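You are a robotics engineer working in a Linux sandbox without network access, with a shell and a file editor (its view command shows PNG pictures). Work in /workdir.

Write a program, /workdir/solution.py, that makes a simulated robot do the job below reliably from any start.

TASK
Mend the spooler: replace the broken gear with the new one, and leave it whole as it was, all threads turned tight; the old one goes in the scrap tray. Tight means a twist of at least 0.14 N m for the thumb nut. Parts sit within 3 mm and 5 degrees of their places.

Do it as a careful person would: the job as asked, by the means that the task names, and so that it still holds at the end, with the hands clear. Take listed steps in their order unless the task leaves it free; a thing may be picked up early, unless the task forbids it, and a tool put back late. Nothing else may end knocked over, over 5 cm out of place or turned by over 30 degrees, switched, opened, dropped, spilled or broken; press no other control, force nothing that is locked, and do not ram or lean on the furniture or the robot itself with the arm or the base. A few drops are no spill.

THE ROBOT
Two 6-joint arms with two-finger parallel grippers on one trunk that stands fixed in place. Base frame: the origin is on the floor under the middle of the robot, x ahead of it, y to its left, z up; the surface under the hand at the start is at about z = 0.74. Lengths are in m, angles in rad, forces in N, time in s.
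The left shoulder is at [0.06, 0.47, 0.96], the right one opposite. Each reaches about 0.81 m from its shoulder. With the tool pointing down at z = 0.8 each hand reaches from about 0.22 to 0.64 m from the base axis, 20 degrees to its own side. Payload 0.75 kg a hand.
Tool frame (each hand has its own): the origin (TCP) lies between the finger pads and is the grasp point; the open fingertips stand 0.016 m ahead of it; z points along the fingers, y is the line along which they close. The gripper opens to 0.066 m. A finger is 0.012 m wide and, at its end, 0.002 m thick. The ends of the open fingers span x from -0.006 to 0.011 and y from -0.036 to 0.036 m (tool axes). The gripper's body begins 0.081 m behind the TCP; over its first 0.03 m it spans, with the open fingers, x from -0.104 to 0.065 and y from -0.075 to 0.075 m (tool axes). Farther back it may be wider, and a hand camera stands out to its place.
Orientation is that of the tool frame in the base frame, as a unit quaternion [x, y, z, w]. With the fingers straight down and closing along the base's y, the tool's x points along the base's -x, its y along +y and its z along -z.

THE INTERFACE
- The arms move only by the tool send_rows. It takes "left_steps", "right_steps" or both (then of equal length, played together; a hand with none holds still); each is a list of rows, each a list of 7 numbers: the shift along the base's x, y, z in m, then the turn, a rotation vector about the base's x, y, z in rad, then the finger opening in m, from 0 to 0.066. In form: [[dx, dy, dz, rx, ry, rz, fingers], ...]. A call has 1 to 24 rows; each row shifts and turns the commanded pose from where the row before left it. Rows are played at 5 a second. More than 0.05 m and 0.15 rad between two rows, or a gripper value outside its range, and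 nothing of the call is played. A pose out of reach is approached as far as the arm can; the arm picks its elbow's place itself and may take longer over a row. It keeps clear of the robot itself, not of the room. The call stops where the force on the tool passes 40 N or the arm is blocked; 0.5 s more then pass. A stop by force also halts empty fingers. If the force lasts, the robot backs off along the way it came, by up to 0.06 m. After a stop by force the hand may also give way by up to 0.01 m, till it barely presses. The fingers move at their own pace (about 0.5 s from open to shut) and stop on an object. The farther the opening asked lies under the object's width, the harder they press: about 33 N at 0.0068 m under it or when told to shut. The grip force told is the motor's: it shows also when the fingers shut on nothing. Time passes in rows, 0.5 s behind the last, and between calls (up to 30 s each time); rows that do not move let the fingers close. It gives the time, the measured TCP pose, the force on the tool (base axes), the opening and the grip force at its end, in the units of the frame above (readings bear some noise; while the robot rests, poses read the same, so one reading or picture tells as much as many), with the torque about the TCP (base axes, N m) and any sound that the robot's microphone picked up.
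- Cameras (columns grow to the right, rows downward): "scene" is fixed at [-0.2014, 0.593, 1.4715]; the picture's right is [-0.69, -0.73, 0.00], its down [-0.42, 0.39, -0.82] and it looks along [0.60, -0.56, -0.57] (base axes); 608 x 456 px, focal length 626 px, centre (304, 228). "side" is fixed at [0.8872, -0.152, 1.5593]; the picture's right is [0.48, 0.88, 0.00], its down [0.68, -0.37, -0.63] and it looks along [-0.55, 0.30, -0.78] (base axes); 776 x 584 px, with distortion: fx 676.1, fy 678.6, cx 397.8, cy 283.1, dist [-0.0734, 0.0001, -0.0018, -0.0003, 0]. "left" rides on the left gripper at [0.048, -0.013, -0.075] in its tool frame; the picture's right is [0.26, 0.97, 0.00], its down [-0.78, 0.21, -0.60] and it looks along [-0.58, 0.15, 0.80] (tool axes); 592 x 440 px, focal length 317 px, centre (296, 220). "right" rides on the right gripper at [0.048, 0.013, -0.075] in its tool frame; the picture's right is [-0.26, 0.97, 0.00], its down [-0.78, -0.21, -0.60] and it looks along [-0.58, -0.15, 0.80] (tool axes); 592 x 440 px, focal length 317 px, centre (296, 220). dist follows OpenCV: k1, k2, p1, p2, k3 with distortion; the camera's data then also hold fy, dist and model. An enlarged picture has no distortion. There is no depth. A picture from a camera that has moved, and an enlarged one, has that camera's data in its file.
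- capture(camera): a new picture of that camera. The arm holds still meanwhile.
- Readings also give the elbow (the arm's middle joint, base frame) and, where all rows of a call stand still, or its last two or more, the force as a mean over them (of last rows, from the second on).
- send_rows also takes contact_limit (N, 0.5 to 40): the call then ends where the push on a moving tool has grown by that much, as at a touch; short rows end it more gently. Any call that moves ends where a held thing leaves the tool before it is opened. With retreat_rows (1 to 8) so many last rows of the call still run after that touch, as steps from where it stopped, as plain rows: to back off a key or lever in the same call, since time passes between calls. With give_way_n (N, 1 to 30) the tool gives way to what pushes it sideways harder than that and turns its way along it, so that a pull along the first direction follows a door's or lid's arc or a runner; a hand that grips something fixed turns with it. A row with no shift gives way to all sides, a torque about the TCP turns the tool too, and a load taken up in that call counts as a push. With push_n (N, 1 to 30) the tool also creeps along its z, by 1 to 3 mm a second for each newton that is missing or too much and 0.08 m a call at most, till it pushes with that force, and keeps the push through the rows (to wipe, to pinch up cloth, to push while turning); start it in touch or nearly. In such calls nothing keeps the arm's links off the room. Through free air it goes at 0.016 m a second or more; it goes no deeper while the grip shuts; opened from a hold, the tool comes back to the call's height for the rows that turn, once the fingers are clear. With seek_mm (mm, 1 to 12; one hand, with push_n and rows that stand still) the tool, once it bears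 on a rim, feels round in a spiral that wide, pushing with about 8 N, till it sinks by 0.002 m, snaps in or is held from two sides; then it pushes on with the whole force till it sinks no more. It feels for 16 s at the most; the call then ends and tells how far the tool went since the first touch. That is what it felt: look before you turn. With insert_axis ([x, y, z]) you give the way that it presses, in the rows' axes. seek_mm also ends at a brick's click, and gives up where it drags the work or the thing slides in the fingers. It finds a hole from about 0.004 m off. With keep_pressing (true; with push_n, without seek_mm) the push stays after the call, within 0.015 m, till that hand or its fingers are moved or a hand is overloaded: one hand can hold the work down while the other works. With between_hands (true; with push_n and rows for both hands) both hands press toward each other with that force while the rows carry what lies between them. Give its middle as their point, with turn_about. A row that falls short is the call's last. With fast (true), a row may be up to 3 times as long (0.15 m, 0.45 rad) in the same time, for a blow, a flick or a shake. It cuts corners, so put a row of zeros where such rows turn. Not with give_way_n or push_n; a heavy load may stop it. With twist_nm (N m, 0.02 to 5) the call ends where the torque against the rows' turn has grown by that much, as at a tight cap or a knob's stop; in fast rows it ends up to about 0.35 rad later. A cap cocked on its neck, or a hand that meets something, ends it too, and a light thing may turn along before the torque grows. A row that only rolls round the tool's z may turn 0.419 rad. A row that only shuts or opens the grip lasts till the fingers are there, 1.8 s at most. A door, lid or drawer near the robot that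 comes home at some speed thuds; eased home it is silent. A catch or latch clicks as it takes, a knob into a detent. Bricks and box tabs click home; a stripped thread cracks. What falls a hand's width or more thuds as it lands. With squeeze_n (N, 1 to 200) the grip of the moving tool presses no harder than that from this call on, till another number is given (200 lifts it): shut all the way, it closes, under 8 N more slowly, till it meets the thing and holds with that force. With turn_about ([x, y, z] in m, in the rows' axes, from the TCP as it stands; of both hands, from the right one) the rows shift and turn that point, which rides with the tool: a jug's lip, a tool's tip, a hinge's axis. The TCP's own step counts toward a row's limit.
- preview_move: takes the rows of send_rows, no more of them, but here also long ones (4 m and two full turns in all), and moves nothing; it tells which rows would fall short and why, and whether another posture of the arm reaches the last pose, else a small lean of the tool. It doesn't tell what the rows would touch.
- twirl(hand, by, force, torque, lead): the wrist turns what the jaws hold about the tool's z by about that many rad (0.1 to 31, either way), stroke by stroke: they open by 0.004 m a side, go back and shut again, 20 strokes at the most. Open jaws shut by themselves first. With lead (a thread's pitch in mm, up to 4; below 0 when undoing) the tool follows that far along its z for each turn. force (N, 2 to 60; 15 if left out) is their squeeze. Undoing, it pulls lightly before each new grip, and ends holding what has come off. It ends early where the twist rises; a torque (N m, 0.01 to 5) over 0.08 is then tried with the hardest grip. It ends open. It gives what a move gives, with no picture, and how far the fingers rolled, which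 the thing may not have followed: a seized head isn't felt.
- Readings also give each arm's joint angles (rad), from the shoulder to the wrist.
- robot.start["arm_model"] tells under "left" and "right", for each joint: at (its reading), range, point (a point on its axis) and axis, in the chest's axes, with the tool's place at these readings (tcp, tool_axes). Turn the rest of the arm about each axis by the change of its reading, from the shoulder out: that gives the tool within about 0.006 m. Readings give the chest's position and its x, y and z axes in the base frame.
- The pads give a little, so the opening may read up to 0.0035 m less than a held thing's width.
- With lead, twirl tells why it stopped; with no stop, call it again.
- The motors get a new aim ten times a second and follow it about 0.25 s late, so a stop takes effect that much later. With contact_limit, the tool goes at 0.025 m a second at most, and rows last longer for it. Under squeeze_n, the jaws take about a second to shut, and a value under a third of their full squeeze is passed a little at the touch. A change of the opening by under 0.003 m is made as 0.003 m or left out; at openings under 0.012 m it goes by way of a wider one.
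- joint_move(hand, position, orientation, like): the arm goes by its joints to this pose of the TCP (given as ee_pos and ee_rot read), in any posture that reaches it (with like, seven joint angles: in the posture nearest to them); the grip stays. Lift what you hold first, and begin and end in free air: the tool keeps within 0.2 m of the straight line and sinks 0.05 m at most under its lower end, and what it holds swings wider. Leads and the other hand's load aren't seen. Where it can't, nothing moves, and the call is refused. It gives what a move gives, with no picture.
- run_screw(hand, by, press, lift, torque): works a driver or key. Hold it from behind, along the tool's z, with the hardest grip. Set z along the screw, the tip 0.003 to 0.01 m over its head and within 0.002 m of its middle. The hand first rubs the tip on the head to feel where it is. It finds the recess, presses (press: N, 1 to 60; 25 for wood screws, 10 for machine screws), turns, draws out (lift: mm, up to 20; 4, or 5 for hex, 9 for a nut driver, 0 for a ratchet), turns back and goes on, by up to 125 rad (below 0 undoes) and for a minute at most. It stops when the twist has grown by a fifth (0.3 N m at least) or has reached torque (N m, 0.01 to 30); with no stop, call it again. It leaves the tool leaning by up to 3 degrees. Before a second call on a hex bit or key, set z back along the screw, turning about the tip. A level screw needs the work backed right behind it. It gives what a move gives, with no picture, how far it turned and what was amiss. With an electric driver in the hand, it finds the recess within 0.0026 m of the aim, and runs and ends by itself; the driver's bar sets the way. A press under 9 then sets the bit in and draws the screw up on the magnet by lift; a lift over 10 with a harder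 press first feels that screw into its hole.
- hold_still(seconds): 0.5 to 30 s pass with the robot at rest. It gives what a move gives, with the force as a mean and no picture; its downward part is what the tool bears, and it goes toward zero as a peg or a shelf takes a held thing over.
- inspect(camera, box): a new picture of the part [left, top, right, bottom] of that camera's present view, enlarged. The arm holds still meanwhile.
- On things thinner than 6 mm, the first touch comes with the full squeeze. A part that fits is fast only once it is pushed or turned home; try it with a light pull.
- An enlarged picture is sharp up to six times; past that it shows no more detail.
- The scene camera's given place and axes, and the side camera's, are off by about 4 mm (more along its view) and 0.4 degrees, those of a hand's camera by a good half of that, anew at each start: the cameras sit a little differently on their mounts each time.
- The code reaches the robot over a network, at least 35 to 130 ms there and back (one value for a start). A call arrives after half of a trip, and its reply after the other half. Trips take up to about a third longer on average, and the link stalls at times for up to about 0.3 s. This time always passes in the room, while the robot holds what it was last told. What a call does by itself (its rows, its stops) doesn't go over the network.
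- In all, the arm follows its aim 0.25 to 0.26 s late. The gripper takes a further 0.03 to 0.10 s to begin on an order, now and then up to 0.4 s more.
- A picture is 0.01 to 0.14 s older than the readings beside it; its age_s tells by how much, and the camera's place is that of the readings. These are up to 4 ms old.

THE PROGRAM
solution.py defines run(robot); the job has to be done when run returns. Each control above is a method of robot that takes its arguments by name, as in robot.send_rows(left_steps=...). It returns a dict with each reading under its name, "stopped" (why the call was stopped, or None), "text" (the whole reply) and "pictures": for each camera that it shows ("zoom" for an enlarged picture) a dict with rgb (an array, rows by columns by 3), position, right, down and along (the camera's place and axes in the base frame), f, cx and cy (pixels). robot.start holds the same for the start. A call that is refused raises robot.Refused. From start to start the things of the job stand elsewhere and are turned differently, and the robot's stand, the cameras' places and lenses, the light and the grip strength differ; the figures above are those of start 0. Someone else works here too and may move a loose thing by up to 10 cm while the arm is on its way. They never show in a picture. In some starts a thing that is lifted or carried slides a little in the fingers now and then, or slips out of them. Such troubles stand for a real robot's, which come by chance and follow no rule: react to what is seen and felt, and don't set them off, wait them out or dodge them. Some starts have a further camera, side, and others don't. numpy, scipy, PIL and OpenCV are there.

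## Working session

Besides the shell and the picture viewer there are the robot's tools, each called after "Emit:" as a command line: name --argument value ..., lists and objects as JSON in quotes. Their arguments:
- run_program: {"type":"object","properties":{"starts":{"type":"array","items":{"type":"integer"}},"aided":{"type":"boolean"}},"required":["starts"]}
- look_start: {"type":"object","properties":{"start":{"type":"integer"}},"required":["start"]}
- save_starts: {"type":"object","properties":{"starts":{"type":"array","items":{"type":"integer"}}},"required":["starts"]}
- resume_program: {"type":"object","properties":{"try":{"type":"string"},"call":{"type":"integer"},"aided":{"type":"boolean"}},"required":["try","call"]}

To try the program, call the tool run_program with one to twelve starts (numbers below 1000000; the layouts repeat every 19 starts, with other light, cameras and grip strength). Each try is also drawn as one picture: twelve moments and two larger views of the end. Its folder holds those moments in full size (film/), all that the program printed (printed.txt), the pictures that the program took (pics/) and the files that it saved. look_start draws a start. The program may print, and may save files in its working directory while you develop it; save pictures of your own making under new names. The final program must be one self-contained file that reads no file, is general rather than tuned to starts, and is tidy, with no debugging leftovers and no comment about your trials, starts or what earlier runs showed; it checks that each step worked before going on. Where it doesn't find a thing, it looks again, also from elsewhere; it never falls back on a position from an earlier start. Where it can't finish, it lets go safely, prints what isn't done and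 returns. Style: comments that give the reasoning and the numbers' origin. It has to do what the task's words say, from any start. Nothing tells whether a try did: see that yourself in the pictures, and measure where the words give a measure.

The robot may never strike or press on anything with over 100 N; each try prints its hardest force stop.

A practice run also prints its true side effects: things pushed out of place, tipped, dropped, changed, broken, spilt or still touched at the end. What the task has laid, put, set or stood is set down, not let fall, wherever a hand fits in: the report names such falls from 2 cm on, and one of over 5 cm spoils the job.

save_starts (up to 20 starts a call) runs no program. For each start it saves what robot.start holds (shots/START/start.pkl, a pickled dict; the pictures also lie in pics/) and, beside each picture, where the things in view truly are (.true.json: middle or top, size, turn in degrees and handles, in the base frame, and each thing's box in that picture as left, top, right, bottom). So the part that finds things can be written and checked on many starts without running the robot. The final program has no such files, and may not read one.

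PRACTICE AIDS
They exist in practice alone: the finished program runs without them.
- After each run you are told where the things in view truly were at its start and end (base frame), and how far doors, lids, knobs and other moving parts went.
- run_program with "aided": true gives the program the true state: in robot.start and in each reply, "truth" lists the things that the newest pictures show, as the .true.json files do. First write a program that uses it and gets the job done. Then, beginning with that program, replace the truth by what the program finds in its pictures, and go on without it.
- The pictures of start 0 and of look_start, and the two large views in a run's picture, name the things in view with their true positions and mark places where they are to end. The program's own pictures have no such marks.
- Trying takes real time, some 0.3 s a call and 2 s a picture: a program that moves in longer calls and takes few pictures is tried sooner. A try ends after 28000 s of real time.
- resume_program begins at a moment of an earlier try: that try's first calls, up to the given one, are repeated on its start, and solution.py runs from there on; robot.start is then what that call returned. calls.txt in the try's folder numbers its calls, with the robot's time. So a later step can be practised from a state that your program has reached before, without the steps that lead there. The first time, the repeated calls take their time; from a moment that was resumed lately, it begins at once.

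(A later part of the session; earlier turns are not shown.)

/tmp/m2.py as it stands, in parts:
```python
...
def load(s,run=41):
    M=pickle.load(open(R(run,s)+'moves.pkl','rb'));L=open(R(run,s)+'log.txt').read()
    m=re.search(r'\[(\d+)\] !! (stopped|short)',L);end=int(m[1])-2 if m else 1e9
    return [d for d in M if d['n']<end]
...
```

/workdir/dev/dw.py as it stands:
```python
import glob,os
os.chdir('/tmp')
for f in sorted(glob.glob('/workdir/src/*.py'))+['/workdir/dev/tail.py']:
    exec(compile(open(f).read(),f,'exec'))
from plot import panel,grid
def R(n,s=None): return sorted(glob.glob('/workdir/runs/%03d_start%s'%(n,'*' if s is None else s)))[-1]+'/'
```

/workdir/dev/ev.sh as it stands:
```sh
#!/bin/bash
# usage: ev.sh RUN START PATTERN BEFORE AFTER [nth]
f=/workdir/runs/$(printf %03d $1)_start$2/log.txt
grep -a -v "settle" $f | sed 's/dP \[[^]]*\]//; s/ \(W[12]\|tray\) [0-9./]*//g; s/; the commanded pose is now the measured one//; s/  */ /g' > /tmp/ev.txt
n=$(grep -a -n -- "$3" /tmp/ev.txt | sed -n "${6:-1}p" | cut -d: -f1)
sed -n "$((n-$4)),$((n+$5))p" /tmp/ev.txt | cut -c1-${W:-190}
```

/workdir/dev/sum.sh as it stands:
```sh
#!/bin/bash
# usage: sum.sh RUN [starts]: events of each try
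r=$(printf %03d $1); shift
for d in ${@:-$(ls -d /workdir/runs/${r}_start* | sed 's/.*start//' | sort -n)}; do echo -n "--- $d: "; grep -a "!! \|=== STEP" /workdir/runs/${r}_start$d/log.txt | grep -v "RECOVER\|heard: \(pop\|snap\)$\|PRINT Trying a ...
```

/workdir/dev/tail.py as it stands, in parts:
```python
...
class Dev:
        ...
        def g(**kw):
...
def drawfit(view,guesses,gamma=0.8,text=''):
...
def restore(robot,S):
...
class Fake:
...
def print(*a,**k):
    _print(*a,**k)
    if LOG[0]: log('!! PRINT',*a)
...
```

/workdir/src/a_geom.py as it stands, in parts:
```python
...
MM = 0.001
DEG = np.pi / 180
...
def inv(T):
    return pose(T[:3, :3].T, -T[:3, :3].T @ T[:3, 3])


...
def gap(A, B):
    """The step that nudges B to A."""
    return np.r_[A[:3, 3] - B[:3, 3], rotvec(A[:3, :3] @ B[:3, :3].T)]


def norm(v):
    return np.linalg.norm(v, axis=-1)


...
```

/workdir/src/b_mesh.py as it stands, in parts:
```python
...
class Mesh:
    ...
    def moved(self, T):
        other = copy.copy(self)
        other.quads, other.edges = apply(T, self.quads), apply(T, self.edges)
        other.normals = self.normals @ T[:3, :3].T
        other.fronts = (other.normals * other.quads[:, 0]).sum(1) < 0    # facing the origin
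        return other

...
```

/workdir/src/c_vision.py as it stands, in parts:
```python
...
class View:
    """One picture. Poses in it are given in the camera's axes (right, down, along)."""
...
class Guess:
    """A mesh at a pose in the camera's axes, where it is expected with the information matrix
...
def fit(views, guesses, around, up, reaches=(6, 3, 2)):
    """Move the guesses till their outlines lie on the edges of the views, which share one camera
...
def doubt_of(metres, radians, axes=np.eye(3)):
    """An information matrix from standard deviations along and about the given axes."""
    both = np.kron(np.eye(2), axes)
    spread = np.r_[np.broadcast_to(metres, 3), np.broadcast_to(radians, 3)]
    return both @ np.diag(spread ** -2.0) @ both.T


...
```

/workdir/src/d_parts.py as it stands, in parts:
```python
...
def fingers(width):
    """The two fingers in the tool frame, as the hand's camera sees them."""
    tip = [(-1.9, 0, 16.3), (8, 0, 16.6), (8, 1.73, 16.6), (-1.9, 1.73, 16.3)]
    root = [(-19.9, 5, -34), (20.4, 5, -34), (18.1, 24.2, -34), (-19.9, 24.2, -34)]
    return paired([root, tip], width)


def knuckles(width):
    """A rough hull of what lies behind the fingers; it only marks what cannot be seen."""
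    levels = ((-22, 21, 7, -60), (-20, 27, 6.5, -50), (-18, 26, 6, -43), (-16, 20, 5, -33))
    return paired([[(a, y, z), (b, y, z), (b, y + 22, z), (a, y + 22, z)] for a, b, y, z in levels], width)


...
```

Emit:
run_program --starts '[64,65,66,67,68,69,70,71,72,73,74,75]' --aided true

```text
start 64: the program ran to its end; ended at 1147 s after 957 calls; force stops 0; side effects: none; picture: runs/058_start64/film.png
truly, at the start (base frame, m): crank gear middle [0.42, 0.072, 0.773], turned -90.0 degrees; spindle gear middle [0.42, -0.024, 0.773], turned -90.0 degrees; new gear middle [0.289, -0.001, 0.746], turned -92.0 degrees; gear cover middle [0.42, 0.032, 0.773], turned -90.0 degrees; thumb nut middle [0.42, 0.014, 0.782], turned -90.0 degrees; spooler crank middle [0.42, 0.095, 0.805], turned -90.0 degrees; winding cone middle [0.42, -0.024, 0.826], turned -90.0 degrees; broken gear middle [0.42, 0.014, 0.762], turned -82.0 degrees; scrap tray top [0.378, 0.29, 0.744], turned -83.0 degrees; scrap tray middle [0.378, 0.29, 0.755], turned -83.0 degrees; leaflet middle [0.588, -0.015, 0.873], turned -90.0 degrees
truly, at the end (base frame, m): crank gear middle [0.42, 0.072, 0.773], turned -89.0 degrees; spindle gear middle [0.42, -0.024, 0.773], turned -90.0 degrees; new gear middle [0.42, 0.014, 0.762], turned -127.0 degrees; gear cover middle [0.42, 0.032, 0.773], turned -90.0 degrees; thumb nut middle [0.42, 0.014, 0.782], turned -99.0 degrees; spooler crank middle [0.42, 0.095, 0.805], turned -90.0 degrees; winding cone middle [0.42, -0.024, 0.826], turned -90.0 degrees; broken gear middle [0.381, 0.289, 0.75], turned -15.0 degrees; scrap tray top [0.378, 0.29, 0.744], turned -83.0 degrees; scrap tray middle [0.378, 0.29, 0.755],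 turned -83.0 degrees
Trying again: the fingers did not come to rest at the cone
Trying again: the fingers did not come to rest at the crank
Trying again: the left arm stopped: stopped in row 4 (left hand): the held thing left the tool; the commanded pose is now the measured one
The thumb nut is tight: it took a twist of 0.26 N m.
Trying again: the crank is not where it was
DONE
calls 957 sim 1146 real 910 cpu 116

start 65: the program ran to its end; ended at 870 s after 793 calls; force stops 0; side effects: none; picture: runs/058_start65/film.png
truly, at the start (base frame, m): crank gear middle [0.37, 0.122, 0.773], turned -90.0 degrees; spindle gear middle [0.37, 0.026, 0.773], turned -90.0 degrees; new gear middle [0.225, 0.051, 0.746], turned -61.0 degrees; gear cover middle [0.37, 0.082, 0.773], turned -90.0 degrees; thumb nut middle [0.37, 0.064, 0.782], turned -90.0 degrees; spooler crank middle [0.37, 0.145, 0.805], turned -90.0 degrees; winding cone middle [0.37, 0.026, 0.826], turned -90.0 degrees; broken gear middle [0.37, 0.064, 0.762], turned -82.0 degrees; scrap tray top [0.244, 0.302, 0.744], turned -66.0 degrees; leaflet middle [0.589, 0.182, 0.873], turned -92.0 degrees; scrap tray middle [0.244, 0.302, 0.755], turned -66.0 degrees
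truly, at the end (base frame, m): crank gear middle [0.37, 0.122, 0.773], turned -90.0 degrees; spindle gear middle [0.37, 0.026, 0.773], turned -90.0 degrees; new gear middle [0.37, 0.064, 0.762], turned 33.0 degrees; gear cover middle [0.37, 0.082, 0.773], turned -90.0 degrees; thumb nut middle [0.37, 0.064, 0.782], turned -39.0 degrees; spooler crank middle [0.37, 0.145, 0.805], turned -90.0 degrees; winding cone middle [0.37, 0.026, 0.826], turned -90.0 degrees; broken gear middle [0.245, 0.302, 0.75], turned 33.0 degrees; scrap tray top [0.244, 0.302, 0.744], turned -66.0 degrees; scrap tray middle [0.244, 0.302, 0.755], turned -66.0 degrees
Trying again: the left arm stopped: stopped in row 14 (left hand): the held thing left the tool; the commanded pose is now the measured one
The thumb nut is tight: it took a twist of 0.26 N m.
DONE
calls 793 sim 870 real 724 cpu 87

start 66: the program ran to its end; ended at 1099 s after 960 calls; force stops 0; side effects: none; picture: runs/058_start66/film.png
truly, at the start (base frame, m): crank gear middle [0.52, -0.028, 0.773], turned -90.0 degrees; spindle gear middle [0.52, -0.124, 0.773], turned -90.0 degrees; new gear middle [0.44, -0.296, 0.746], turned -16.0 degrees; gear cover middle [0.52, -0.068, 0.773], turned -90.0 degrees; thumb nut middle [0.52, -0.086, 0.782], turned -90.0 degrees; spooler crank middle [0.52, -0.005, 0.805], turned -90.0 degrees; winding cone middle [0.52, -0.124, 0.826], turned -90.0 degrees; broken gear middle [0.52, -0.086, 0.762], turned -82.0 degrees; scrap tray top [0.455, 0.178, 0.744], turned -124.0 degrees; scrap tray middle [0.455, 0.178, 0.755], turned -124.0 degrees; leaflet middle [0.7, -0.052, 0.873], turned -85.0 degrees
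truly, at the end (base frame, m): crank gear middle [0.52, -0.028, 0.773], turned -91.0 degrees; spindle gear middle [0.52, -0.124, 0.773], turned -90.0 degrees; new gear middle [0.52, -0.086, 0.762], turned 175.0 degrees; gear cover middle [0.52, -0.068, 0.773], turned -90.0 degrees; thumb nut middle [0.52, -0.086, 0.782], turned -75.0 degrees; spooler crank middle [0.52, -0.005, 0.805], turned -90.0 degrees; winding cone middle [0.52, -0.124, 0.826], turned -91.0 degrees; broken gear middle [0.457, 0.176, 0.75], turned -55.0 degrees; scrap tray top [0.455, 0.178, 0.744], turned -124.0 degrees; scrap tray middle [0.455, 0.178, 0.755], turned -124.0 degrees
Trying again: the fingers missed the thumb nut
Trying again: the fingers met something on the way to the thumb nut
The thumb nut is tight: it took a twist of 0.28 N m.
DONE
calls 960 sim 1098 real 848 cpu 107

start 67: the program ran to its end; ended at 805 s after 687 calls; force stops 0; side effects: none; picture: runs/058_start67/film.png
truly, at the start (base frame, m): crank gear middle [0.47, 0.022, 0.773], turned -90.0 degrees; spindle gear middle [0.47, -0.074, 0.773], turned -90.0 degrees; new gear middle [0.359, -0.131, 0.746], turned -136.0 degrees; gear cover middle [0.47, -0.018, 0.773], turned -90.0 degrees; thumb nut middle [0.47, -0.036, 0.782], turned -90.0 degrees; spooler crank middle [0.47, 0.045, 0.805], turned -90.0 degrees; winding cone middle [0.47, -0.074, 0.826], turned -90.0 degrees; broken gear middle [0.47, -0.036, 0.762], turned -82.0 degrees; scrap tray top [0.467, 0.183, 0.744], turned -118.0 degrees; scrap tray middle [0.467, 0.183, 0.755], turned -118.0 degrees; leaflet middle [0.668, -0.026, 0.873], turned -90.0 degrees
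truly, at the end (base frame, m): crank gear middle [0.47, 0.022, 0.773], turned -89.0 degrees; spindle gear middle [0.47, -0.074, 0.773], turned -90.0 degrees; new gear middle [0.47, -0.036, 0.762], turned -131.0 degrees; gear cover middle [0.47, -0.018, 0.773], turned -90.0 degrees; thumb nut middle [0.505, -0.041, 0.76], turned 150.0 degrees; spooler crank middle [0.572, -0.34, 0.762], turned -178.0 degrees; winding cone middle [0.431, -0.288, 0.788], turned -90.0 degrees; broken gear middle [0.467, 0.182, 0.75], turned -4.0 degrees; scrap tray top [0.467, 0.183, 0.744], turned -118.0 degrees; scrap tray middle [0.467, 0.183, 0.755], turned -118.0 degrees
Trying again: the fingers did not come to rest at the thumb nut
Trying again: the fingers missed the thumb nut
FAILED Unfinished('no grip reaches the thumb nut')
calls 687 sim 805 real 664 cpu 89

start 68: the program ran to its end; ended at 951 s after 843 calls; force stops 0; side effects: none; picture: runs/058_start68/film.png
truly, at the start (base frame, m): crank gear middle [0.37, 0.122, 0.773], turned -90.0 degrees; spindle gear middle [0.37, 0.026, 0.773], turned -90.0 degrees; new gear middle [0.303, -0.101, 0.746], turned -148.0 degrees; gear cover middle [0.37, 0.082, 0.773], turned -90.0 degrees; thumb nut middle [0.37, 0.064, 0.782], turned -90.0 degrees; spooler crank middle [0.37, 0.145, 0.805], turned -90.0 degrees; winding cone middle [0.37, 0.026, 0.826], turned -90.0 degrees; broken gear middle [0.37, 0.064, 0.762], turned -82.0 degrees; scrap tray top [0.416, 0.377, 0.744], turned -101.0 degrees; scrap tray middle [0.416, 0.377, 0.755], turned -101.0 degrees; leaflet middle [0.576, 0.069, 0.873], turned -96.0 degrees
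truly, at the end (base frame, m): crank gear middle [0.37, 0.122, 0.773], turned -89.0 degrees; spindle gear middle [0.37, 0.026, 0.773], turned -89.0 degrees; new gear middle [0.37, 0.064, 0.762], turned -148.0 degrees; gear cover middle [0.37, 0.082, 0.773], turned -90.0 degrees; thumb nut middle [0.37, 0.064, 0.782], turned -41.0 degrees; spooler crank middle [0.37, 0.145, 0.805], turned -90.0 degrees; winding cone middle [0.37, 0.026, 0.826], turned -90.0 degrees; broken gear middle [0.418, 0.376, 0.75], turned -3.0 degrees; scrap tray top [0.416, 0.377, 0.744], turned -101.0 degrees; scrap tray middle [0.416, 0.377, 0.755], turned -101.0 degrees
The thumb nut is tight: it took a twist of 0.29 N m.
DONE
calls 843 sim 951 real 799 cpu 92

start 69: the program ran to its end; ended at 924 s after 850 calls; force stops 0; side effects: none; picture: runs/058_start69/film.png
truly, at the start (base frame, m): crank gear middle [0.37, -0.028, 0.773], turned -90.0 degrees; spindle gear middle [0.37, -0.124, 0.773], turned -90.0 degrees; new gear middle [0.22, -0.327, 0.746], turned 75.0 degrees; gear cover middle [0.37, -0.068, 0.773], turned -90.0 degrees; thumb nut middle [0.37, -0.086, 0.782], turned -90.0 degrees; spooler crank middle [0.37, -0.005, 0.805], turned -90.0 degrees; winding cone middle [0.37, -0.124, 0.826], turned -90.0 degrees; broken gear middle [0.37, -0.086, 0.762], turned -82.0 degrees; scrap tray top [0.389, 0.226, 0.744], turned -74.0 degrees; leaflet middle [0.554, -0.12, 0.873], turned -92.0 degrees; scrap tray middle [0.389, 0.226, 0.755], turned -74.0 degrees
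truly, at the end (base frame, m): crank gear middle [0.37, -0.028, 0.773], turned -90.0 degrees; spindle gear middle [0.37, -0.124, 0.773], turned -90.0 degrees; new gear middle [0.37, -0.086, 0.762], turned -17.0 degrees; gear cover middle [0.37, -0.068, 0.773], turned -90.0 degrees; thumb nut middle [0.37, -0.086, 0.782], turned 21.0 degrees; spooler crank middle [0.37, -0.005, 0.805], turned -90.0 degrees; winding cone middle [0.37, -0.124, 0.826], turned -90.0 degrees; broken gear middle [0.391, 0.225, 0.75], turned -155.0 degrees; scrap tray top [0.389, 0.226, 0.744], turned -74.0 degrees; scrap tray middle [0.389, 0.226, 0.755], turned -74.0 degrees
The thumb nut is tight: it took a twist of 0.27 N m.
DONE
calls 850 sim 924 real 741 cpu 77

start 70: the program ran to its end; ended at 928 s after 892 calls; force stops 0; side effects: none; picture: runs/058_start70/film.png
truly, at the start (base frame, m): crank gear middle [0.47, 0.122, 0.773], turned -90.0 degrees; spindle gear middle [0.47, 0.026, 0.773], turned -90.0 degrees; new gear middle [0.552, 0.023, 0.746], turned 58.0 degrees; gear cover middle [0.47, 0.082, 0.773], turned -90.0 degrees; thumb nut middle [0.47, 0.064, 0.782], turned -90.0 degrees; spooler crank middle [0.47, 0.145, 0.805], turned -90.0 degrees; winding cone middle [0.47, 0.026, 0.826], turned -90.0 degrees; broken gear middle [0.47, 0.064, 0.762], turned -82.0 degrees; scrap tray top [0.374, 0.324, 0.744], turned -65.0 degrees; scrap tray middle [0.374, 0.324, 0.755], turned -65.0 degrees; leaflet middle [0.719, 0.024, 0.873], turned -88.0 degrees
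truly, at the end (base frame, m): crank gear middle [0.47, 0.122, 0.773], turned -90.0 degrees; spindle gear middle [0.47, 0.026, 0.773], turned -87.0 degrees; new gear middle [0.47, 0.064, 0.762], turned 0.0 degrees; gear cover middle [0.47, 0.082, 0.773], turned -90.0 degrees; thumb nut middle [0.47, 0.064, 0.782], turned -73.0 degrees; spooler crank middle [0.469, 0.145, 0.805], turned -88.0 degrees; winding cone middle [0.47, 0.026, 0.826], turned -90.0 degrees; broken gear middle [0.378, 0.322, 0.75], turned 33.0 degrees; scrap tray top [0.374, 0.324, 0.744], turned -65.0 degrees; scrap tray middle [0.374, 0.324, 0.755], turned -65.0 degrees
Trying again: the fingers did not come to rest at the cone
Trying again: the left arm stopped: stopped in row 4 (left hand): the held thing left the tool; the commanded pose is now the measured one
The thumb nut is tight: it took a twist of 0.27 N m.
DONE
calls 892 sim 928 real 769 cpu 78

start 71: the program ran to its end; ended at 952 s after 857 calls; force stops 0; side effects: none; picture: runs/058_start71/film.png
truly, at the start (base frame, m): crank gear middle [0.47, 0.122, 0.773], turned -90.0 degrees; spindle gear middle [0.47, 0.026, 0.773], turned -90.0 degrees; new gear middle [0.351, 0.066, 0.746], turned 50.0 degrees; gear cover middle [0.47, 0.082, 0.773], turned -90.0 degrees; thumb nut middle [0.47, 0.064, 0.782], turned -90.0 degrees; spooler crank middle [0.47, 0.145, 0.805], turned -90.0 degrees; winding cone middle [0.47, 0.026, 0.826], turned -90.0 degrees; broken gear middle [0.47, 0.064, 0.762], turned -82.0 degrees; scrap tray top [0.362, 0.265, 0.744], turned -83.0 degrees; scrap tray middle [0.362, 0.265, 0.755], turned -83.0 degrees; leaflet middle [0.657, 0.011, 0.873], turned -91.0 degrees
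truly, at the end (base frame, m): crank gear middle [0.47, 0.122, 0.773], turned -89.0 degrees; spindle gear middle [0.47, 0.026, 0.773], turned -86.0 degrees; new gear middle [0.47, 0.064, 0.762], turned 17.0 degrees; gear cover middle [0.47, 0.082, 0.773], turned -90.0 degrees; thumb nut middle [0.47, 0.064, 0.782], turned -63.0 degrees; spooler crank middle [0.47, 0.145, 0.805], turned -90.0 degrees; winding cone middle [0.47, 0.026, 0.826], turned -89.0 degrees; broken gear middle [0.364, 0.264, 0.75], turned -14.0 degrees; scrap tray top [0.362, 0.265, 0.744], turned -83.0 degrees; scrap tray middle [0.362, 0.265, 0.755], turned -83.0 degrees
Trying again: the cover is not where it was
The thumb nut is tight: it took a twist of 0.27 N m.
DONE
calls 857 sim 952 real 767 cpu 86

start 72: the program ran to its end; ended at 568 s after 519 calls; force stops 0; side effects: none; picture: runs/058_start72/film.png
truly, at the start (base frame, m): crank gear middle [0.47, 0.172, 0.773], turned -90.0 degrees; spindle gear middle [0.47, 0.076, 0.773], turned -90.0 degrees; new gear middle [0.304, -0.025, 0.746], turned -24.0 degrees; gear cover middle [0.47, 0.132, 0.773], turned -90.0 degrees; thumb nut middle [0.47, 0.114, 0.782], turned -90.0 degrees; spooler crank middle [0.47, 0.195, 0.805], turned -90.0 degrees; winding cone middle [0.47, 0.076, 0.826], turned -90.0 degrees; broken gear middle [0.47, 0.114, 0.762], turned -82.0 degrees; scrap tray top [0.417, 0.425, 0.744], turned -102.0 degrees; scrap tray middle [0.417, 0.425, 0.755], turned -102.0 degrees; leaflet middle [0.671, 0.249, 0.873], turned -93.0 degrees
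truly, at the end (base frame, m): crank gear middle [0.47, 0.172, 0.773], turned -90.0 degrees; spindle gear middle [0.47, 0.076, 0.773], turned -90.0 degrees; new gear middle [0.304, -0.025, 0.746], turned -24.0 degrees; gear cover middle [0.47, 0.132, 0.773], turned -90.0 degrees; thumb nut middle [0.47, 0.114, 0.782], turned -90.0 degrees; spooler crank middle [0.336, 0.129, 0.762], turned -93.0 degrees; winding cone middle [0.319, 0.271, 0.788], turned -89.0 degrees; broken gear middle [0.47, 0.114, 0.762], turned -82.0 degrees; scrap tray top [0.417, 0.425, 0.744], turned -102.0 degrees; scrap tray middle [0.417, 0.425, 0.755], turned -102.0 degrees
Trying again: the fingers missed the crank
Trying again: the fingers met something on the way to the thumb nut
Trying again: the fingers met something on the way to the thumb nut
Trying again: the fingers met something on the way to the thumb nut
Trying again: the fingers met something on the way to the thumb nut
Trying again: the fingers met something on the way to the thumb nut
Trying again: the fingers met something on the way to the thumb nut
Trying again: the fingers met something on the way to the thumb nut
Trying again: the fingers met something on the way to the thumb nut
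Trying again: the fingers met something on the way to the thumb nut
Trying again: the fingers met something on the way to the thumb nut
Trying again: the fingers met something on the way to the thumb nut
Trying again: the fingers met something on the way to the thumb nut
Trying again: the fingers met something on the way to the thumb nut
Trying again: the fingers met something on the way to the thumb nut
Trying again: the fingers met something on the way to the thumb nut
Trying again: the fingers met something on the way to the thumb nut
Trying again: the fingers met something on the way to the thumb nut
Trying again: the fingers met something on the way to the thumb nut
Trying again: the fingers met something on the way to the thumb nut
Trying again: the fingers met something on the way to the thumb nut
FAILED Unfinished('too many attempts have failed')
calls 519 sim 568 real 479 cpu 68

start 73: the program ran to its end; ended at 1091 s after 919 calls; force stops 0; side effects: none; picture: runs/058_start73/film.png
truly, at the start (base frame, m): crank gear middle [0.37, 0.072, 0.773], turned -90.0 degrees; spindle gear middle [0.37, -0.024, 0.773], turned -90.0 degrees; new gear middle [0.393, 0.178, 0.746], turned 102.0 degrees; gear cover middle [0.37, 0.032, 0.773], turned -90.0 degrees; thumb nut middle [0.37, 0.014, 0.782], turned -90.0 degrees; spooler crank middle [0.37, 0.095, 0.805], turned -90.0 degrees; winding cone middle [0.37, -0.024, 0.826], turned -90.0 degrees; broken gear middle [0.37, 0.014, 0.762], turned -82.0 degrees; scrap tray top [0.232, 0.193, 0.744], turned -109.0 degrees; scrap tray middle [0.232, 0.193, 0.755], turned -109.0 degrees; leaflet middle [0.603, 0.028, 0.873], turned -87.0 degrees
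truly, at the end (base frame, m): crank gear middle [0.37, 0.072, 0.773], turned -91.0 degrees; spindle gear middle [0.37, -0.024, 0.773], turned -86.0 degrees; new gear middle [0.37, 0.014, 0.762], turned 115.0 degrees; gear cover middle [0.37, 0.032, 0.773], turned -90.0 degrees; thumb nut middle [0.37, 0.014, 0.782], turned 169.0 degrees; spooler crank middle [0.37, 0.095, 0.805], turned -90.0 degrees; winding cone middle [0.37, -0.024, 0.826], turned -90.0 degrees; broken gear middle [0.232, 0.191, 0.75], turned -160.0 degrees; scrap tray top [0.232, 0.193, 0.744], turned -109.0 degrees; scrap tray middle [0.232, 0.193, 0.755], turned -109.0 degrees
Trying again: the cover is not where it was
The thumb nut is tight: it took a twist of 0.28 N m.
DONE
calls 919 sim 1091 real 842 cpu 98

start 74: the program ran to its end; ended at 451 s after 235 calls; force stops 0; side effects: sp cone on the floor; picture: runs/058_start74/film.png
truly, at the start (base frame, m): crank gear middle [0.37, 0.172, 0.773], turned -90.0 degrees; spindle gear middle [0.37, 0.076, 0.773], turned -90.0 degrees; new gear middle [0.305, 0.01, 0.746], turned -148.0 degrees; gear cover middle [0.37, 0.132, 0.773], turned -90.0 degrees; thumb nut middle [0.37, 0.114, 0.782], turned -90.0 degrees; spooler crank middle [0.37, 0.195, 0.805], turned -90.0 degrees; winding cone middle [0.37, 0.076, 0.826], turned -90.0 degrees; broken gear middle [0.37, 0.114, 0.762], turned -82.0 degrees; scrap tray top [0.304, 0.416, 0.744], turned -93.0 degrees; scrap tray middle [0.304, 0.416, 0.755], turned -93.0 degrees; leaflet middle [0.56, 0.179, 0.873], turned -102.0 degrees
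truly, at the end (base frame, m): crank gear middle [0.37, 0.172, 0.773], turned -90.0 degrees; spindle gear middle [0.37, 0.076, 0.773], turned -90.0 degrees; new gear middle [0.305, 0.01, 0.746], turned -148.0 degrees; gear cover middle [0.37, 0.132, 0.773], turned -90.0 degrees; thumb nut middle [0.37, 0.114, 0.782], turned -90.0 degrees; spooler crank middle [0.37, 0.195, 0.805], turned -90.0 degrees; winding cone middle [0.366, 1.806, 0.023], turned 172.0 degrees; broken gear middle [0.37, 0.114, 0.762], turned -82.0 degrees; scrap tray top [0.304, 0.416, 0.744], turned -93.0 degrees; scrap tray middle [0.304, 0.416, 0.755], turned -93.0 degrees
Trying again: the left arm stopped: stopped in row 6 (left hand): the held thing left the tool; the commanded pose is now the measured one
FAILED Unfinished('not found: the cone')
calls 235 sim 451 real 467 cpu 120

start 75: the program ran to its end; ended at 1212 s after 990 calls; force stops 0; side effects: none; picture: runs/058_start75/film.png
truly, at the start (base frame, m): crank gear middle [0.47, 0.122, 0.773], turned -90.0 degrees; spindle gear middle [0.47, 0.026, 0.773], turned -90.0 degrees; new gear middle [0.524, -0.13, 0.746], turned -133.0 degrees; gear cover middle [0.47, 0.082, 0.773], turned -90.0 degrees; thumb nut middle [0.47, 0.064, 0.782], turned -90.0 degrees; spooler crank middle [0.47, 0.145, 0.805], turned -90.0 degrees; winding cone middle [0.47, 0.026, 0.826], turned -90.0 degrees; broken gear middle [0.47, 0.064, 0.762], turned -82.0 degrees; scrap tray top [0.505, 0.278, 0.744], turned -110.0 degrees; scrap tray middle [0.505, 0.278, 0.755], turned -110.0 degrees; leaflet middle [0.707, 0.095, 0.873], turned -91.0 degrees
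truly, at the end (base frame, m): crank gear middle [0.47, 0.122, 0.773], turned -91.0 degrees; spindle gear middle [0.47, 0.026, 0.773], turned -90.0 degrees; new gear middle [0.47, 0.064, 0.762], turned -147.0 degrees; gear cover middle [0.47, 0.082, 0.773], turned -90.0 degrees; thumb nut middle [0.47, 0.064, 0.782], turned -91.0 degrees; spooler crank middle [0.47, 0.145, 0.805], turned -90.0 degrees; winding cone middle [0.47, 0.026, 0.826], turned -89.0 degrees; broken gear middle [0.508, 0.277, 0.75], turned -12.0 degrees; scrap tray top [0.506, 0.279, 0.744], turned -110.0 degrees; scrap tray middle [0.506, 0.279, 0.755], turned -110.0 degrees
Trying again: the cover is not where it was
The thumb nut is tight: it took a twist of 0.28 N m.
Trying again: the crank is not where it was
Trying again: the left arm stopped: stopped in row 1 (left hand): the held thing left the tool; the commanded pose is now the measured one
DONE
calls 990 sim 1212 real 938 cpu 146
```

```bash
cd /workdir && W=700 dev/sum.sh 58 67 72 74; W=170 dev/ev.sh 58 72 "met something on the way to the thumb" 12 12
```

```text
--- 67: [36] S0;[106] S1;[148] S2;[202] the fingers did not come to rest at the thumb nut;[344] S3;[385] S4;[433] S5;[490] S6;[540] S7;[650] TRUTH moved thumb nut [0.477, -0.04, 0.794] -> [0.485, -0.044, 0.781] yaw 37.0 tilt 7;[658] TRUTH moved thumb nut [0.479, -0.045, 0.785] -> [0.505, -0.041, 0.76] yaw 150.0 tilt 180;[666] the fingers missed the thumb nut;[685] found nut ('[512 -39 759] tilt 175', False) [0.505, -0.041, 0.76] y150.0 t180 10s;[685] FAILED Unfinished('no grip reaches the thumb nut');[687] calls 687 sim 805 real 664 cpu 89;

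--- 72: [40] S0;[111] S1;[124] the fingers missed the crank;[141] found crank ('[474 197 799] tilt 0', False) [0.47, 0.195, 0.805] y-90.0 t0 18s;[175] S2;[193] the fingers met something on the way to the thumb nut;[210] the fingers met something on the way to the thumb nut;[227] the fingers met something on the way to the thumb nut;[244] the fingers met something on the way to the thumb nut;[260] the fingers met something on the way to the thumb nut;[277] the fingers met something on the way to the thumb nut;[293] the fingers met something on the way to the thumb nut;[311] the fingers met something on the way to the thumb nut;[329] the fingers met something on the way to the thumb nut;[345] the fing

--- 74: [47] S0;[106] (left hand): the held thing left the tool;[107] TRUTH moved winding cone [0.496, 0.555, 0.757] -> [0.433, 1.405, 0.076] yaw -115.0 tilt 36;[107] heard: thud, thud;[108] TRUTH moved winding cone [0.433, 1.405, 0.076] -> [0.378, 1.803, 0.023] yaw 169.0 tilt 101;[108] heard: thud;[109] TRUTH moved winding cone [0.378, 1.803, 0.023] -> [0.366, 1.806, 0.023] yaw 172.0 tilt 101;[233] FAILED Unfinished('not found: the cone');[235] calls 235 sim 451 real 467 cpu 120;

[159] look l crank OK 1.5s plate 0.66/159 old 0.23/16 cover 0.60/114 nut 0.66/88 crank 0.52/259 | d [-1.2 2.4 -0.4 0.8 -0.4 0.7] inhand [ 2.1 2.6 12.3]
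[159] plan crank left [338 99 761] hd -79 lean 12 s0.440 c48 0.0s
[162] travel l [338 99 781] hd -79 lean 12 calls 3 miss [-0.6 -0.2 -1.7 0.1 0.1 0. ]
[163] look l crank OK 1.1s plate 0.33/88 old 0.02/0 crank 0.73/343 | d [ 0. 2.8 0.3 0.4 0.1 -0.4] inhand [ 2.2 2.9 12.6]
[171] advance left 4.8 xy [-0.6 1.6] z/F 13.8/0 12.6/1 9.8/1 6.5/2 5.8/7 5.3/11 4.8/9
[175] look l crank OK 0.9s plate 0.37/97 new 0.35/42 old 0.08/6 crank 0.72/222 | d [-0.5 -0.3 0.2 -0. -0.9 -2.6]
[175] === STEP 2 taking off the thumb nut t 260.3
[175] plan nut left [474 116 789] hd -60 lean 0 s0.549 c14 -> [516 320 752] hd -60 lean 0 s0.488 c29 0.1s
[177] travel l [474 116 859] hd 171 lean 0 calls 2 miss [ 0.9 -1.1 3.1 -0.3 -0.2 0.1]
[178] look l nut OK 0.7s plate 0.53/257 old 0.25/65 cover 0.41/107 nut 0.57/80 crank 0.58/135 | d [-0.3 -0.1 0.2 0.1 -0.1 -0. ]
[183] look l nut OK 0.6s plate 0.65/309 old 0.19/73 cover 0.54/173 nut 0.56/310 crank 0.60/166 | d [-0.1 -0. 0.2 0. 0. 0. ]
[193] advance left 4.3 xy [-0.6 -0.2] z/F 17.7/-1 17.7/-1 17.4/0 14.4/0 11.2/0 9.3/0 6.1/1 4.5/7 4.5/8 4.3/17
[193] !! PRINT Trying again: the fingers met something on the way to the thumb nut
[193] !! RECOVER
[196] plan nut left [473 116 789] hd -60 lean 0 s0.548 c14 -> [516 320 752] hd -60 lean 0 s0.488 c28 0.1s
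[198] travel l [473 116 859] hd 170 lean 0 calls 2 miss [ 0.4 0.7 0.7 -0.1 0.1 -0.1]
[199] look l nut OK 0.4s plate 0.55/338 old 0.23/60 cover 0.47/139 nut 0.58/79 crank 0.61/140 | d [-0.1 -0. 0.1 0. -0. 0. ]
[202] look l nut OK 0.6s plate 0.65/299 old 0.18/76 cover 0.53/177 nut 0.60/325 crank 0.61/167 | d [-0.1 -0. 0.2 0. 0. -0. ]
[210] advance left 3.9 xy [ 0.6 -1. ] z/F 19.6/2 14.6/-2 13.0/0 12.2/0 7.6/2 4.2/3 4.0/11 3.9/15
[210] !! PRINT Trying again: the fingers met something on the way to the thumb nut
[210] !! RECOVER
[213] plan nut left [473 116 790] hd -60 lean 0 s0.548 c14 -> [516 320 753] hd -60 lean 0 s0.488 c28 0.1s
[215] travel l [473 116 860] hd 170 lean 0 calls 2 miss [ 0.5 -0.5 0.6 -0.1 -0.1 0.1]
[216] look l nut OK 0.4s plate 0.55/348 old 0.23/60 cover 0.45/134 nut 0.58/79 crank 0.59/133 | d [-0.1 -0. 0.1 0. 0. -0. ]
[219] look l nut OK 0.6s plate 0.64/307 old 0.18/73 cover 0.51/174 nut 0.57/308 crank 0.58/161 | d [-0.1 -0. 0.2 -0. 0.1 -0.1]
```

```bash
cd /workdir && W=200 dev/ev.sh 58 67 "missed the thumb" 26 3; echo; W=200 dev/ev.sh 58 74 "left the tool" 10 3
```

```text
[556] advance left -0.7 xy [-0.4 -1. ] z/F 20.5/1 18.1/1 16.6/1 15.3/1 13.2/1 10.2/1 8.0/1 4.3/1 1.1/1 0.5/1 -0.7/-0
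[560] grip w 20.8 force 33.2 {}
[563] look r nut OK 1.2s plate 0.37/92 cone 0.86/41 nut 0.50/300 | d [-0.4 -0.1 -0.3 -0.3 0.3 0.1] inhand [ 0.3 -0.1 11.4]
[563] plan nut right [476 -36 793] hd 75 lean 0 s0.605 c15 0.0s
[566] travel r [476 -36 812] hd -163 lean 1 calls 3 miss [-0.4 -0.1 -2.7 0. 0. -0.1]
[568] look r nut NOT SEEN 2.7s plate 0.32/138 new 0.32/230 cover 0.51/152 nut 0.29/174 | d [-0.2 -0.1 -0.1 -0.2 -0.7 0.1] inhand [ 0.3 -0.1 11.4]
[572] look r nut NOT SEEN 2.1s plate 0.41/177 new 0.30/197 cover 0.49/136 nut 0.24/143 | d [ 0.1 -0.1 -0.4 -0. -0.5 -0. ] inhand [ 0.3 -0.1 11.4]
[578] advance left 10.8 xy [-0.4 -0.5] z/F 14.2/-2 9.9/-1 9.7/2 10.0/-1 9.6/0 10.8/0
[587] advance left 16.0 xy [-0.6 0.6] z/F 16.1/-2 16.5/-1 15.5/-2 12.8/-2 12.7/-1 15.5/-0 15.8/0 16.0/0
[598] advance left 9.9 xy [-0.8 -0.6] z/F 16.0/0 12.0/-1 9.5/-1 9.6/6 10.1/-0 10.1/-1 9.9/-3
[601] look r nut NOT SEEN 2.1s plate 0.41/179 new 0.34/223 cover 0.48/131 nut 0.28/166 | d [-0. -0.1 -0.3 -0. -0.5 0.4] inhand [ 0.3 -0.1 11.4]
[606] look r nut NOT SEEN 2.1s plate 0.38/160 new 0.30/198 cover 0.48/137 nut 0.27/159 | d [ 0. -0.1 -0.3 -0. -0.1 0.1] inhand [ 0.3 -0.1 11.4]
[618] advance left 10.4 xy [-0.7 -0.9] z/F 14.4/-1 14.0/-1 14.5/1 11.7/-2 10.8/1 11.1/-0 10.6/-1 10.6/-1 10.4/-2
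[627] advance left 11.8 xy [-0.5 -1.5] z/F 10.7/-1 10.6/-2 11.1/1 10.8/1 11.8/-1
[641] advance left 6.6 xy [ 0.1 -2.2] z/F 12.6/0 12.8/-0 9.5/0 9.2/-0 8.7/3 6.8/2 6.7/0 6.8/-4 6.5/-1 6.6/-2
[644] press F -0.2 -> -4.4/1 -4.5/6 snapped False
[645] roll 1.30 twist -0.06 lag 0.010 w 20.8 drift [ 1.2 -1.9 -0.4] F [ 0.6 0.6 12.2]
[646] roll 1.30 twist -0.04 lag 0.010 w 20.8 drift [ 1.5 -0.7 0.3] F [-1.1 -2.1 6.7]
[647] roll 1.30 twist -0.01 lag 0.006 w 20.8 drift [-0.3 -0.7 -0.1] F [-0.2 -1.7 6.9]
[648] roll 1.30 twist -0.04 lag 0.007 w 20.8 drift [-0. -0.1 -2. ] F [-2.8 -4. 4.5]
[650] !! TRUTH moved thumb nut [0.477, -0.04, 0.794] -> [0.485, -0.044, 0.781] yaw 37.0 tilt 7
[658] !! TRUTH moved thumb nut [0.479, -0.045, 0.785] -> [0.505, -0.041, 0.76] yaw 150.0 tilt 180
[658] roll -5.20 twist -0.01 lag -0.007 w 35.9 drift [-0.5 -0. -1. ] F [-1.4 -1.2 -0.4]
[660] look r nut NOT SEEN 0.4s plate 0.75/446 new 0.33/251 cover 0.50/110 nut 0.03/17 | d [ 0. -0.1 -0.7 0. 0.1 -0. ]
[662] advance left -3.4 xy [ 1.3 -1.1] z/F 8.6/-0 3.1/-1 -3.4/-2
[666] grip w 0.0 force 25.9 {}
[666] !! PRINT Trying again: the fingers missed the thumb nut
[666] !! RECOVER
[672] travel r [421 -92 977] hd 46 lean 10 calls 2 miss [ 2.5 1.3 2.1 0.1 -0.1 -0.3]
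[673] look r plate OK 0.2s plate 0.54/403 new 0.38/120 cover 0.55/128

[84] found new ('[310 13 744] tilt 0', True) [0.305, 0.01, 0.746] y-148.0 t0 2s
[84] plan cone left [378 77 865] hd -30 lean 0 s0.516 c77 -> [502 478 827] hd -30 lean 0 s0.448 c19 0.6s
[86] travel l [377 77 935] hd -30 lean 0 calls 2 miss [-1.1 -1.9 0.3 -0.1 0.2 -0.1]
[87] look l cone OK 0.2s plate 0.54/194 new 0.75/92 old 0.25/37 cover 0.56/69 nut 0.64/61 crank 0.80/193 cone 0.90/198 | d [-0. -0.1 -0. -0.1 -0.5 0. ]
[89] look l cone OK 0.2s plate 0.65/277 new 0.75/149 old 0.28/50 cover 0.58/89 nut 0.67/73 crank 0.81/176 cone 0.85/245 | d [ 0. -0.1 -0.2 -0.1 -0.6 -0.1]
[95] advance left -1.3 xy [ 0.6 -0.3] z/F 20.0/2 17.6/0 14.2/2 7.6/-0 4.9/2 0.7/2 -1.3/1
[101] grip w 28.6 force 31.6 {}
[102] !! heard: pop
[103] look l cone OK 1.4s plate 0.66/271 new 0.76/145 old 0.28/49 cover 0.57/80 nut 0.69/73 crank 0.79/170 cone 0.77/256 | d [-0.7 -0.5 -0. 0.3 -1. -0.3] inhand [ 4.2 -0.1 10.5]
[103] plan cone left [504 477 827] hd -30 lean 1 s0.449 c17 0.0s
[106] !! stopped: stopped in row 6 (left hand): the held thing left the tool
[106] !! PRINT Trying again: the left arm stopped: stopped in row 6 (left hand): the held thing left the tool
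[106] !! RECOVER
[107] !! TRUTH moved winding cone [0.496, 0.555, 0.757] -> [0.433, 1.405, 0.076] yaw -115.0 tilt 36
```

```bash
cd /workdir && cat > /tmp/m.py <<'EOF'
from dw import *
for d in sorted(glob.glob('/workdir/runs/05[48]_start*')):
    S=pickle.load(open(d+'/mark0.pkl','rb'))
    print(d[-11:],*[np.r_[gap(h['mount'],h['told_mount'])*U] for h in S['H']])
EOF
dev/py /tmp/m.py; head -30 runs/058_start72/log.txt | cut -c1-170; ls runs/058_start72/pics | head -24 | tr '\n' ' '
```

```text
054_start40 [ 0.5  1.8 -1.4  0.1  0.1 -0.1] [-1.7 -1.1  0.7  0.1  0.1 -0.1]
054_start41 [ 2.4  0.9 -2.6 -0.2 -0.2 -0.2] [ 2.7  1.9 -2.4  0.1  0.1 -0.1]
054_start42 [ 2.1 -1.8 -0.6 -0.   0.  -0.2] [-1.  -0.1  1.6  0.  -0.  -0. ]
054_start43 [-3.  -0.9  1.8 -0.1 -0.1 -0.3] [-3.2 -0.9  4.   0.2  0.1  0.1]
054_start44 [-1.5  0.6 -0.3  0.1  0.   0. ] [ 1.5  0.2 -0.1 -0.1 -0.   0.3]
054_start45 [-0.5 -0.8 -0.6 -0.2  0.1 -0.1] [-1.  -0.9  2.6 -0.1 -0.2  0.1]
054_start46 [ 2.8  0.   0.8  0.  -0.1 -0.3] [ 2.7  1.  -0.7  0.2 -0.2  0. ]
054_start47 [ 0.5  0.4 -0.3 -0.2 -0.1 -0.1] [ 0.5 -0.3 -1.9  0.1 -0.2  0.1]
054_start48 [ 1.7 -3.  -3.6  0.  -0.1 -0.3] [ 2.6 -0.7  1.8  0.1 -0.1  0. ]
054_start49 [ 3.3 -0.9  0.3 -0.1  0.  -0.1] [ 2.7  1.2 -1.5  0.   0.1  0.3]
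054_start50 [-4.7 -0.8  1.5 -0.1 -0.1 -0.3] [ 0.2  0.4  2.2  0.3 -0.  -0.1]
054_start51 [-1.1  0.1  1.5  0.1 -0.1 -0.3] [-1.6 -0.6  1.4  0.   0.   0.1]
058_start64 [-2.   0.2 -0.2 -0.1 -0.1 -0.2] [-0.2  2.9  1.4  0.1 -0.  -0.1]
058_start65 [-2.3 -0.3  1.3  0.  -0.1 -0.1] [-2.4 -1.6  1.5  0.1 -0.1  0.1]
058_start66 [-3.2  1.8 -0.6 -0.2  0.2  0.1] [ 0.3  0.8 -1.1 -0.1 -0.2  0.1]
058_start67 [-0.3  1.2 -2.5  0.   0.1 -0. ] [-2.8  1.7  3.7  0.1  0.1  0.1]
058_start68 [-1.9 -0.7  1.2  0.1  0.2  0. ] [-0.7 -0.7  0.4 -0.   0.1  0.1]
058_start69 [ 2.1 -2.2  0.7  0.   0.  -0.1] [-1.3  0.9  1.5 -0.   0.1  0.2]
058_start70 [-1.1  0.6  0.5 -0.  -0.1 -0.1] [ 1.4 -0.8  0.3  0.2  0.1  0. ]
058_start71 [-1.5  1.   0.3 -0.1 -0.1  0.1] [0.5 1.4 2.8 0.1 0.2 0.1]
058_start72 [-1.8  1.4  0.8  0.1 -0.2  0.8] [-2.1  1.9  4.2  0.2 -0.  -0.1]
058_start73 [ 0.1  0.6 -0.4 -0.2  0.1  0. ] [-3.1 -1.1  2.5  0.2 -0.1  0.1]
058_start74 [ 1.4 -0.9 -1.5  0.  -0.  -0.1] [ 0.4 -0.2 -0.2  0.1  0.1  0.1]
058_start75 [ 2.4 -2.9  0.6  0.1 -0.  -0.3] [-0.2  1.   1.3  0.2 -0.1 -0.1]
[0] cwd /workdir/runs/058_start72 DROPS []
[4] travel l [ 260  470 1020] hd 0 lean 0 calls 2 miss [-0.5 -0.9  2.2  0.1 -0.3 -0.3]
[6] travel r [ 260 -470 1020] hd 0 lean 0 calls 2 miss [ 0.8  0.3  2.4 -0.1 -0.3  0.1]
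[8] travel l [ 300  120 1070] hd 0 lean 10 calls 2 miss [-0.6  1.2  3.  -0.4 -0.4 -0.1]
[11] travel l [ 260  470 1020] hd 0 lean 0 calls 2 miss [ 0.1 -0.6  1.6 -0.1 -0.3  0. ]
[13] travel r [ 300 -120 1070] hd 0 lean 10 calls 4 miss [-1.1 -0.6  4.6  0.5 -0.5 -0.1]
[16] travel r [ 300 -120 1070] hd 0 lean 10 calls 2 miss [-1.3 -0.3 -2.  -0.2  0.  -0.1]
[19] travel r [ 300 -100 1070] hd 0 lean 15 calls 2 miss [ 0.7  0.   1.3  0.3 -0.2  0.2]
[22] travel r [ 260 -470 1020] hd 0 lean 0 calls 2 miss [-0.9  0.3  1.5 -0.1 -0.4 -0.1]
[24] travel l [446 132 942] hd -41 lean 10 calls 4 miss [-0.1 -2.2  1.1 -0.6 -0.6  0. ]
[25] look l plate OK 0.7s dP [  6.9 -16.6  -9.5  -1.5  -0.7   0.3] plate 0.64/347 old 0.31/45 cover 0.45/54 nut 0.57/57 crank 0.70/234 cone 0.81/183 W1 0.67/250
[27] travel l [411 108 938] hd 4 lean 10 calls 2 miss [-0.9 -0.1 -0.6  0.1 -0.1 -0.2]
[28] look l plate OK 0.6s dP [ 2.7  1.1 -0.2 -0.1 -0.   0. ] plate 0.65/491 old 0.27/36 cover 0.61/77 nut 0.67/60 crank 0.74/136 cone 0.75/168 W1 0.61/291
[29] travel l [469 174 937] hd -86 lean 10 calls 1 miss [ 0.4 -1.8  1.2 -0.2  0.3  0. ]
[30] look l plate OK 0.5s dP [-3.3  2.2  0.9 -0.3 -0.3 -0.1] plate 0.70/299 old 0.27/39 cover 0.60/123 nut 0.71/74 crank 0.84/101 cone 0.83/157 W1 0.70/273 W2 0.21/9
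[32] travel l [ 260  470 1013] hd 0 lean 0 calls 2 miss [-1.2  1.8 -4.5  0.2  1.6 -0.1]
[34] travel r [421  34 922] hd 54 lean 20 calls 4 miss [ 0.7 -0.   3.2  0.6 -0.6  0.2]
[35] look r plate OK 0.7s dP [-0.3  4.9 -0.2  0.1 -0.  -2.1] plate 0.53/379 old 0.31/31 cover 0.53/75 nut 0.62/40 crank 0.72/140 cone 0.69/152 W1 0.59/238 W2 0.07/5
[37] travel r [498 -18 894] hd 99 lean 35 calls 2 miss [-0.9 -0.6 -1.   0.2  0.3 -0.1]
[38] look r plate OK 0.6s dP [ 2.6 -1.7  0.1  0.8  0.3  0.8] plate 0.52/203 cover 0.60/64 crank 0.35/17 cone 0.41/94 W1 0.43/64 W2 0.10/16
[39] travel r [347  92 895] hd 9 lean 35 calls 1 miss [ 2.4 -1.9  0.5 -0.2 -0.4 -0.5]
[40] look r plate OK 0.5s dP [ 1.2  1.7 -0.2 -0.3  0.4 -0. ] plate 0.62/478 old 0.26/39 cover 0.57/130 nut 0.70/53 crank 0.79/82 cone 0.62/132 W1 0.51/216 W2 0.17/26
[40] B [477.8 113.5 735.8] -0.7062171162879055 [0.47, 0.114, 0.782] y-90.0 t0 zero [array([-0.6,  0.8, -1.9, -0. ,  2.3, -0.5]), array([-1.1,  0.3,  0.1,  2.4, -0.9, -1.6
[40] === STEP 0 taking off the cone t 73.3
[42] travel r [ 300 -120 1066] hd 0 lean 10 calls 2 miss [ 1.1  0.9 -7.9 -0.7  0.5 -0.2]
[43] look r plate OK 0.2s dP [-0.3  3.   2.1 -0.3 -0.1  0. ] plate 0.60/288 old 0.38/32 cover 0.55/64 nut 0.78/46 crank 0.83/66 cone 0.79/78 W1 0.52/183 W2 0.15/12
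[45] travel r [ 300 -100 1066] hd 0 lean 15 calls 2 miss [-0.6  0.3 -1.8 -0.3  0.1 -0.2]
[46] look r plate OK 0.1s dP [-0.6  0.3  0.4 -0.  -0.1  0. ] plate 0.43/35
[47] travel r [ 320 -320 1066] hd 0 lean 15 calls 1 miss [-0.7 -0.3 -7.7 -0.5  0.8  0. ]
[48] look r plate NOT SEEN 0.0s dP [0. 0. 0. 0. 0. 0.] 
000_left.json 000_left.png 000_right.json 000_right.png 000_scene.json 000_scene.png 000_side.json 000_side.png 011_left.json 011_left.png 018_right.json 018_right.png 021_right.json 021_right.png 025_right.json 025_right.png 032_left.json 032_left.png 036_left.json 036_left.png 039_left.json 039_left.png 046_right.json 046_right.png 
```

```bash
cd /workdir && cat > /tmp/m.py <<'EOF'
from dw import *
import json
from PIL import Image
d=R(58,72);S=pickle.load(open(d+'mark0.pkl','rb'));b=restore(Dev(Fake([])),S);h=b.hands[0];ims=[]
for f in ('011','032','036'):
    p=json.load(open(d+'pics/%s_left.json'%f));p['rgb']=np.array(Image.open(d+'pics/%s_left.png'%f).convert('RGB'));v=View(p)
    T=inv(h.told_mount);g=Guess(fingers(.066),T,doubt_of(3*MM,.3*DEG))
    fit([v],[g],[knuckles(.066).moved(T)],-T[:3,2],(16,8,4,2,2))
    print(f,g.support,g.count,gap(inv(g.T),h.told_mount)*U);ims.append(drawfit(v,[g],text=f))
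cv2.imwrite('/tmp/v.png',np.hstack(ims[:2]))
EOF
dev/py /tmp/m.py
```

```text
011 0.8060267573407783 365.93614783271335 [-1.9  1.4  1.   0.1 -0.2  0.8]
032 0.7548496633963996 329.86930290422663 [ 0.1 -2.7 -6.5 -0.  -0.2 -0.1]
036 0.8184830732990531 358.49558610498525 [ 0.2 -2.6 -6.4  0.  -0.2 -0.1]
```

View /tmp/v.png

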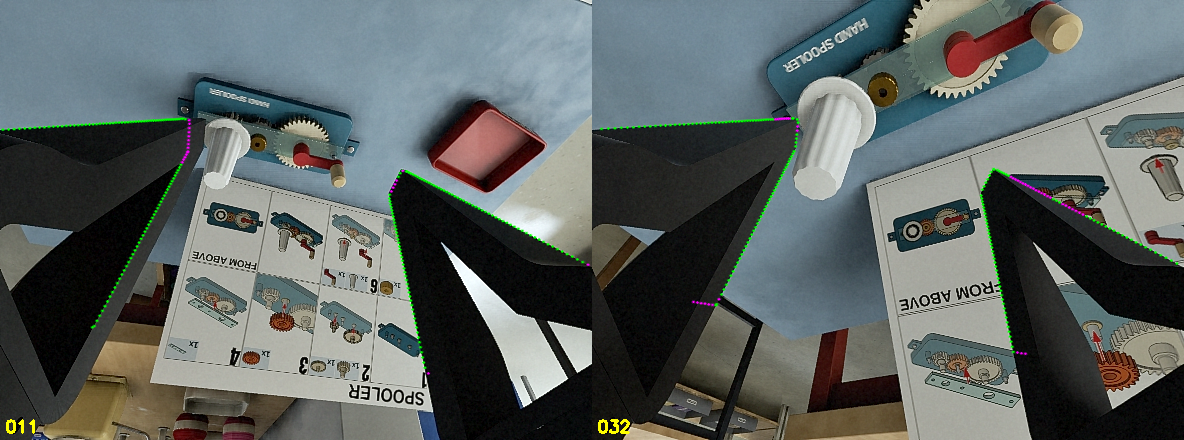

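```bash
cd /workdir && cat > dev/mounttest.py <<'EOF'
from dw import *
import json,sys
from PIL import Image
def load(f):
    p=json.load(open(f[:-4]+'.json'));p['rgb']=np.array(Image.open(f).convert('RGB'));return View(p)
def one(views,told,reaches,start=None):
    T=inv(told);g=Guess(fingers(.066),T,doubt_of(3*MM,.3*DEG),start=start)
    fit(views,[g],[knuckles(.066).moved(T)],-T[:3,2],reaches);return g
dirs=sorted(glob.glob('/workdir/runs/05[2348]_start*'))
for d in dirs[int(sys.argv[1])::2]:
    if not os.path.exists(d+'/mark0.pkl'): continue
    S=pickle.load(open(d+'/mark0.pkl','rb'))
    for H in S['H']:
        V=[load(f) for f in sorted(glob.glob(d+'/pics/0[0-9][0-9]_%s.png'%H['side']))[1:9]];told=H['told_mount']
        ref=one(V,told,(32,16,8,4,2,2));e=lambda g:norm(gap(inv(g.T),inv(ref.T))[:3])*1e3
        o=[e(one([v],told,(16,8,4,2,2))) for v in V];n=[e(one([v],told,(32,16,8,4,2,2))) for v in V];m=[e(one(V[k:k+3],told,(32,16,8,4,2,2))) for k in range(len(V)-2)]
        print(d[-11:],H['side'][0],'%.2f'%ref.support,gap(inv(ref.T),told)[:3]*1e3,'used %.1f'%(norm(gap(H['mount'],inv(ref.T))[:3])*1e3),'old %.1f new %.1f three %.1f'%(max(o),max(n),max(m)),flush=True)
EOF
(dev/py dev/mounttest.py 0 > /tmp/s0.txt 2>&1 & dev/py dev/mounttest.py 1 > /tmp/s1.txt 2>&1; wait); cat /tmp/s0.txt /tmp/s1.txt | wc -l; cat /tmp/s0.txt /tmp/s1.txt | awk '{n=NF; if ($(n-6)>0.7 || $(n-4)>1.5 || $(n-2)>1.5 || $n>0.7) print}' | sort
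```

```text
96
058_start72 l 0.84 [ 0.2 -2.7 -6.4] used 8.5 old 8.7 new 8.7 three 0.1
```

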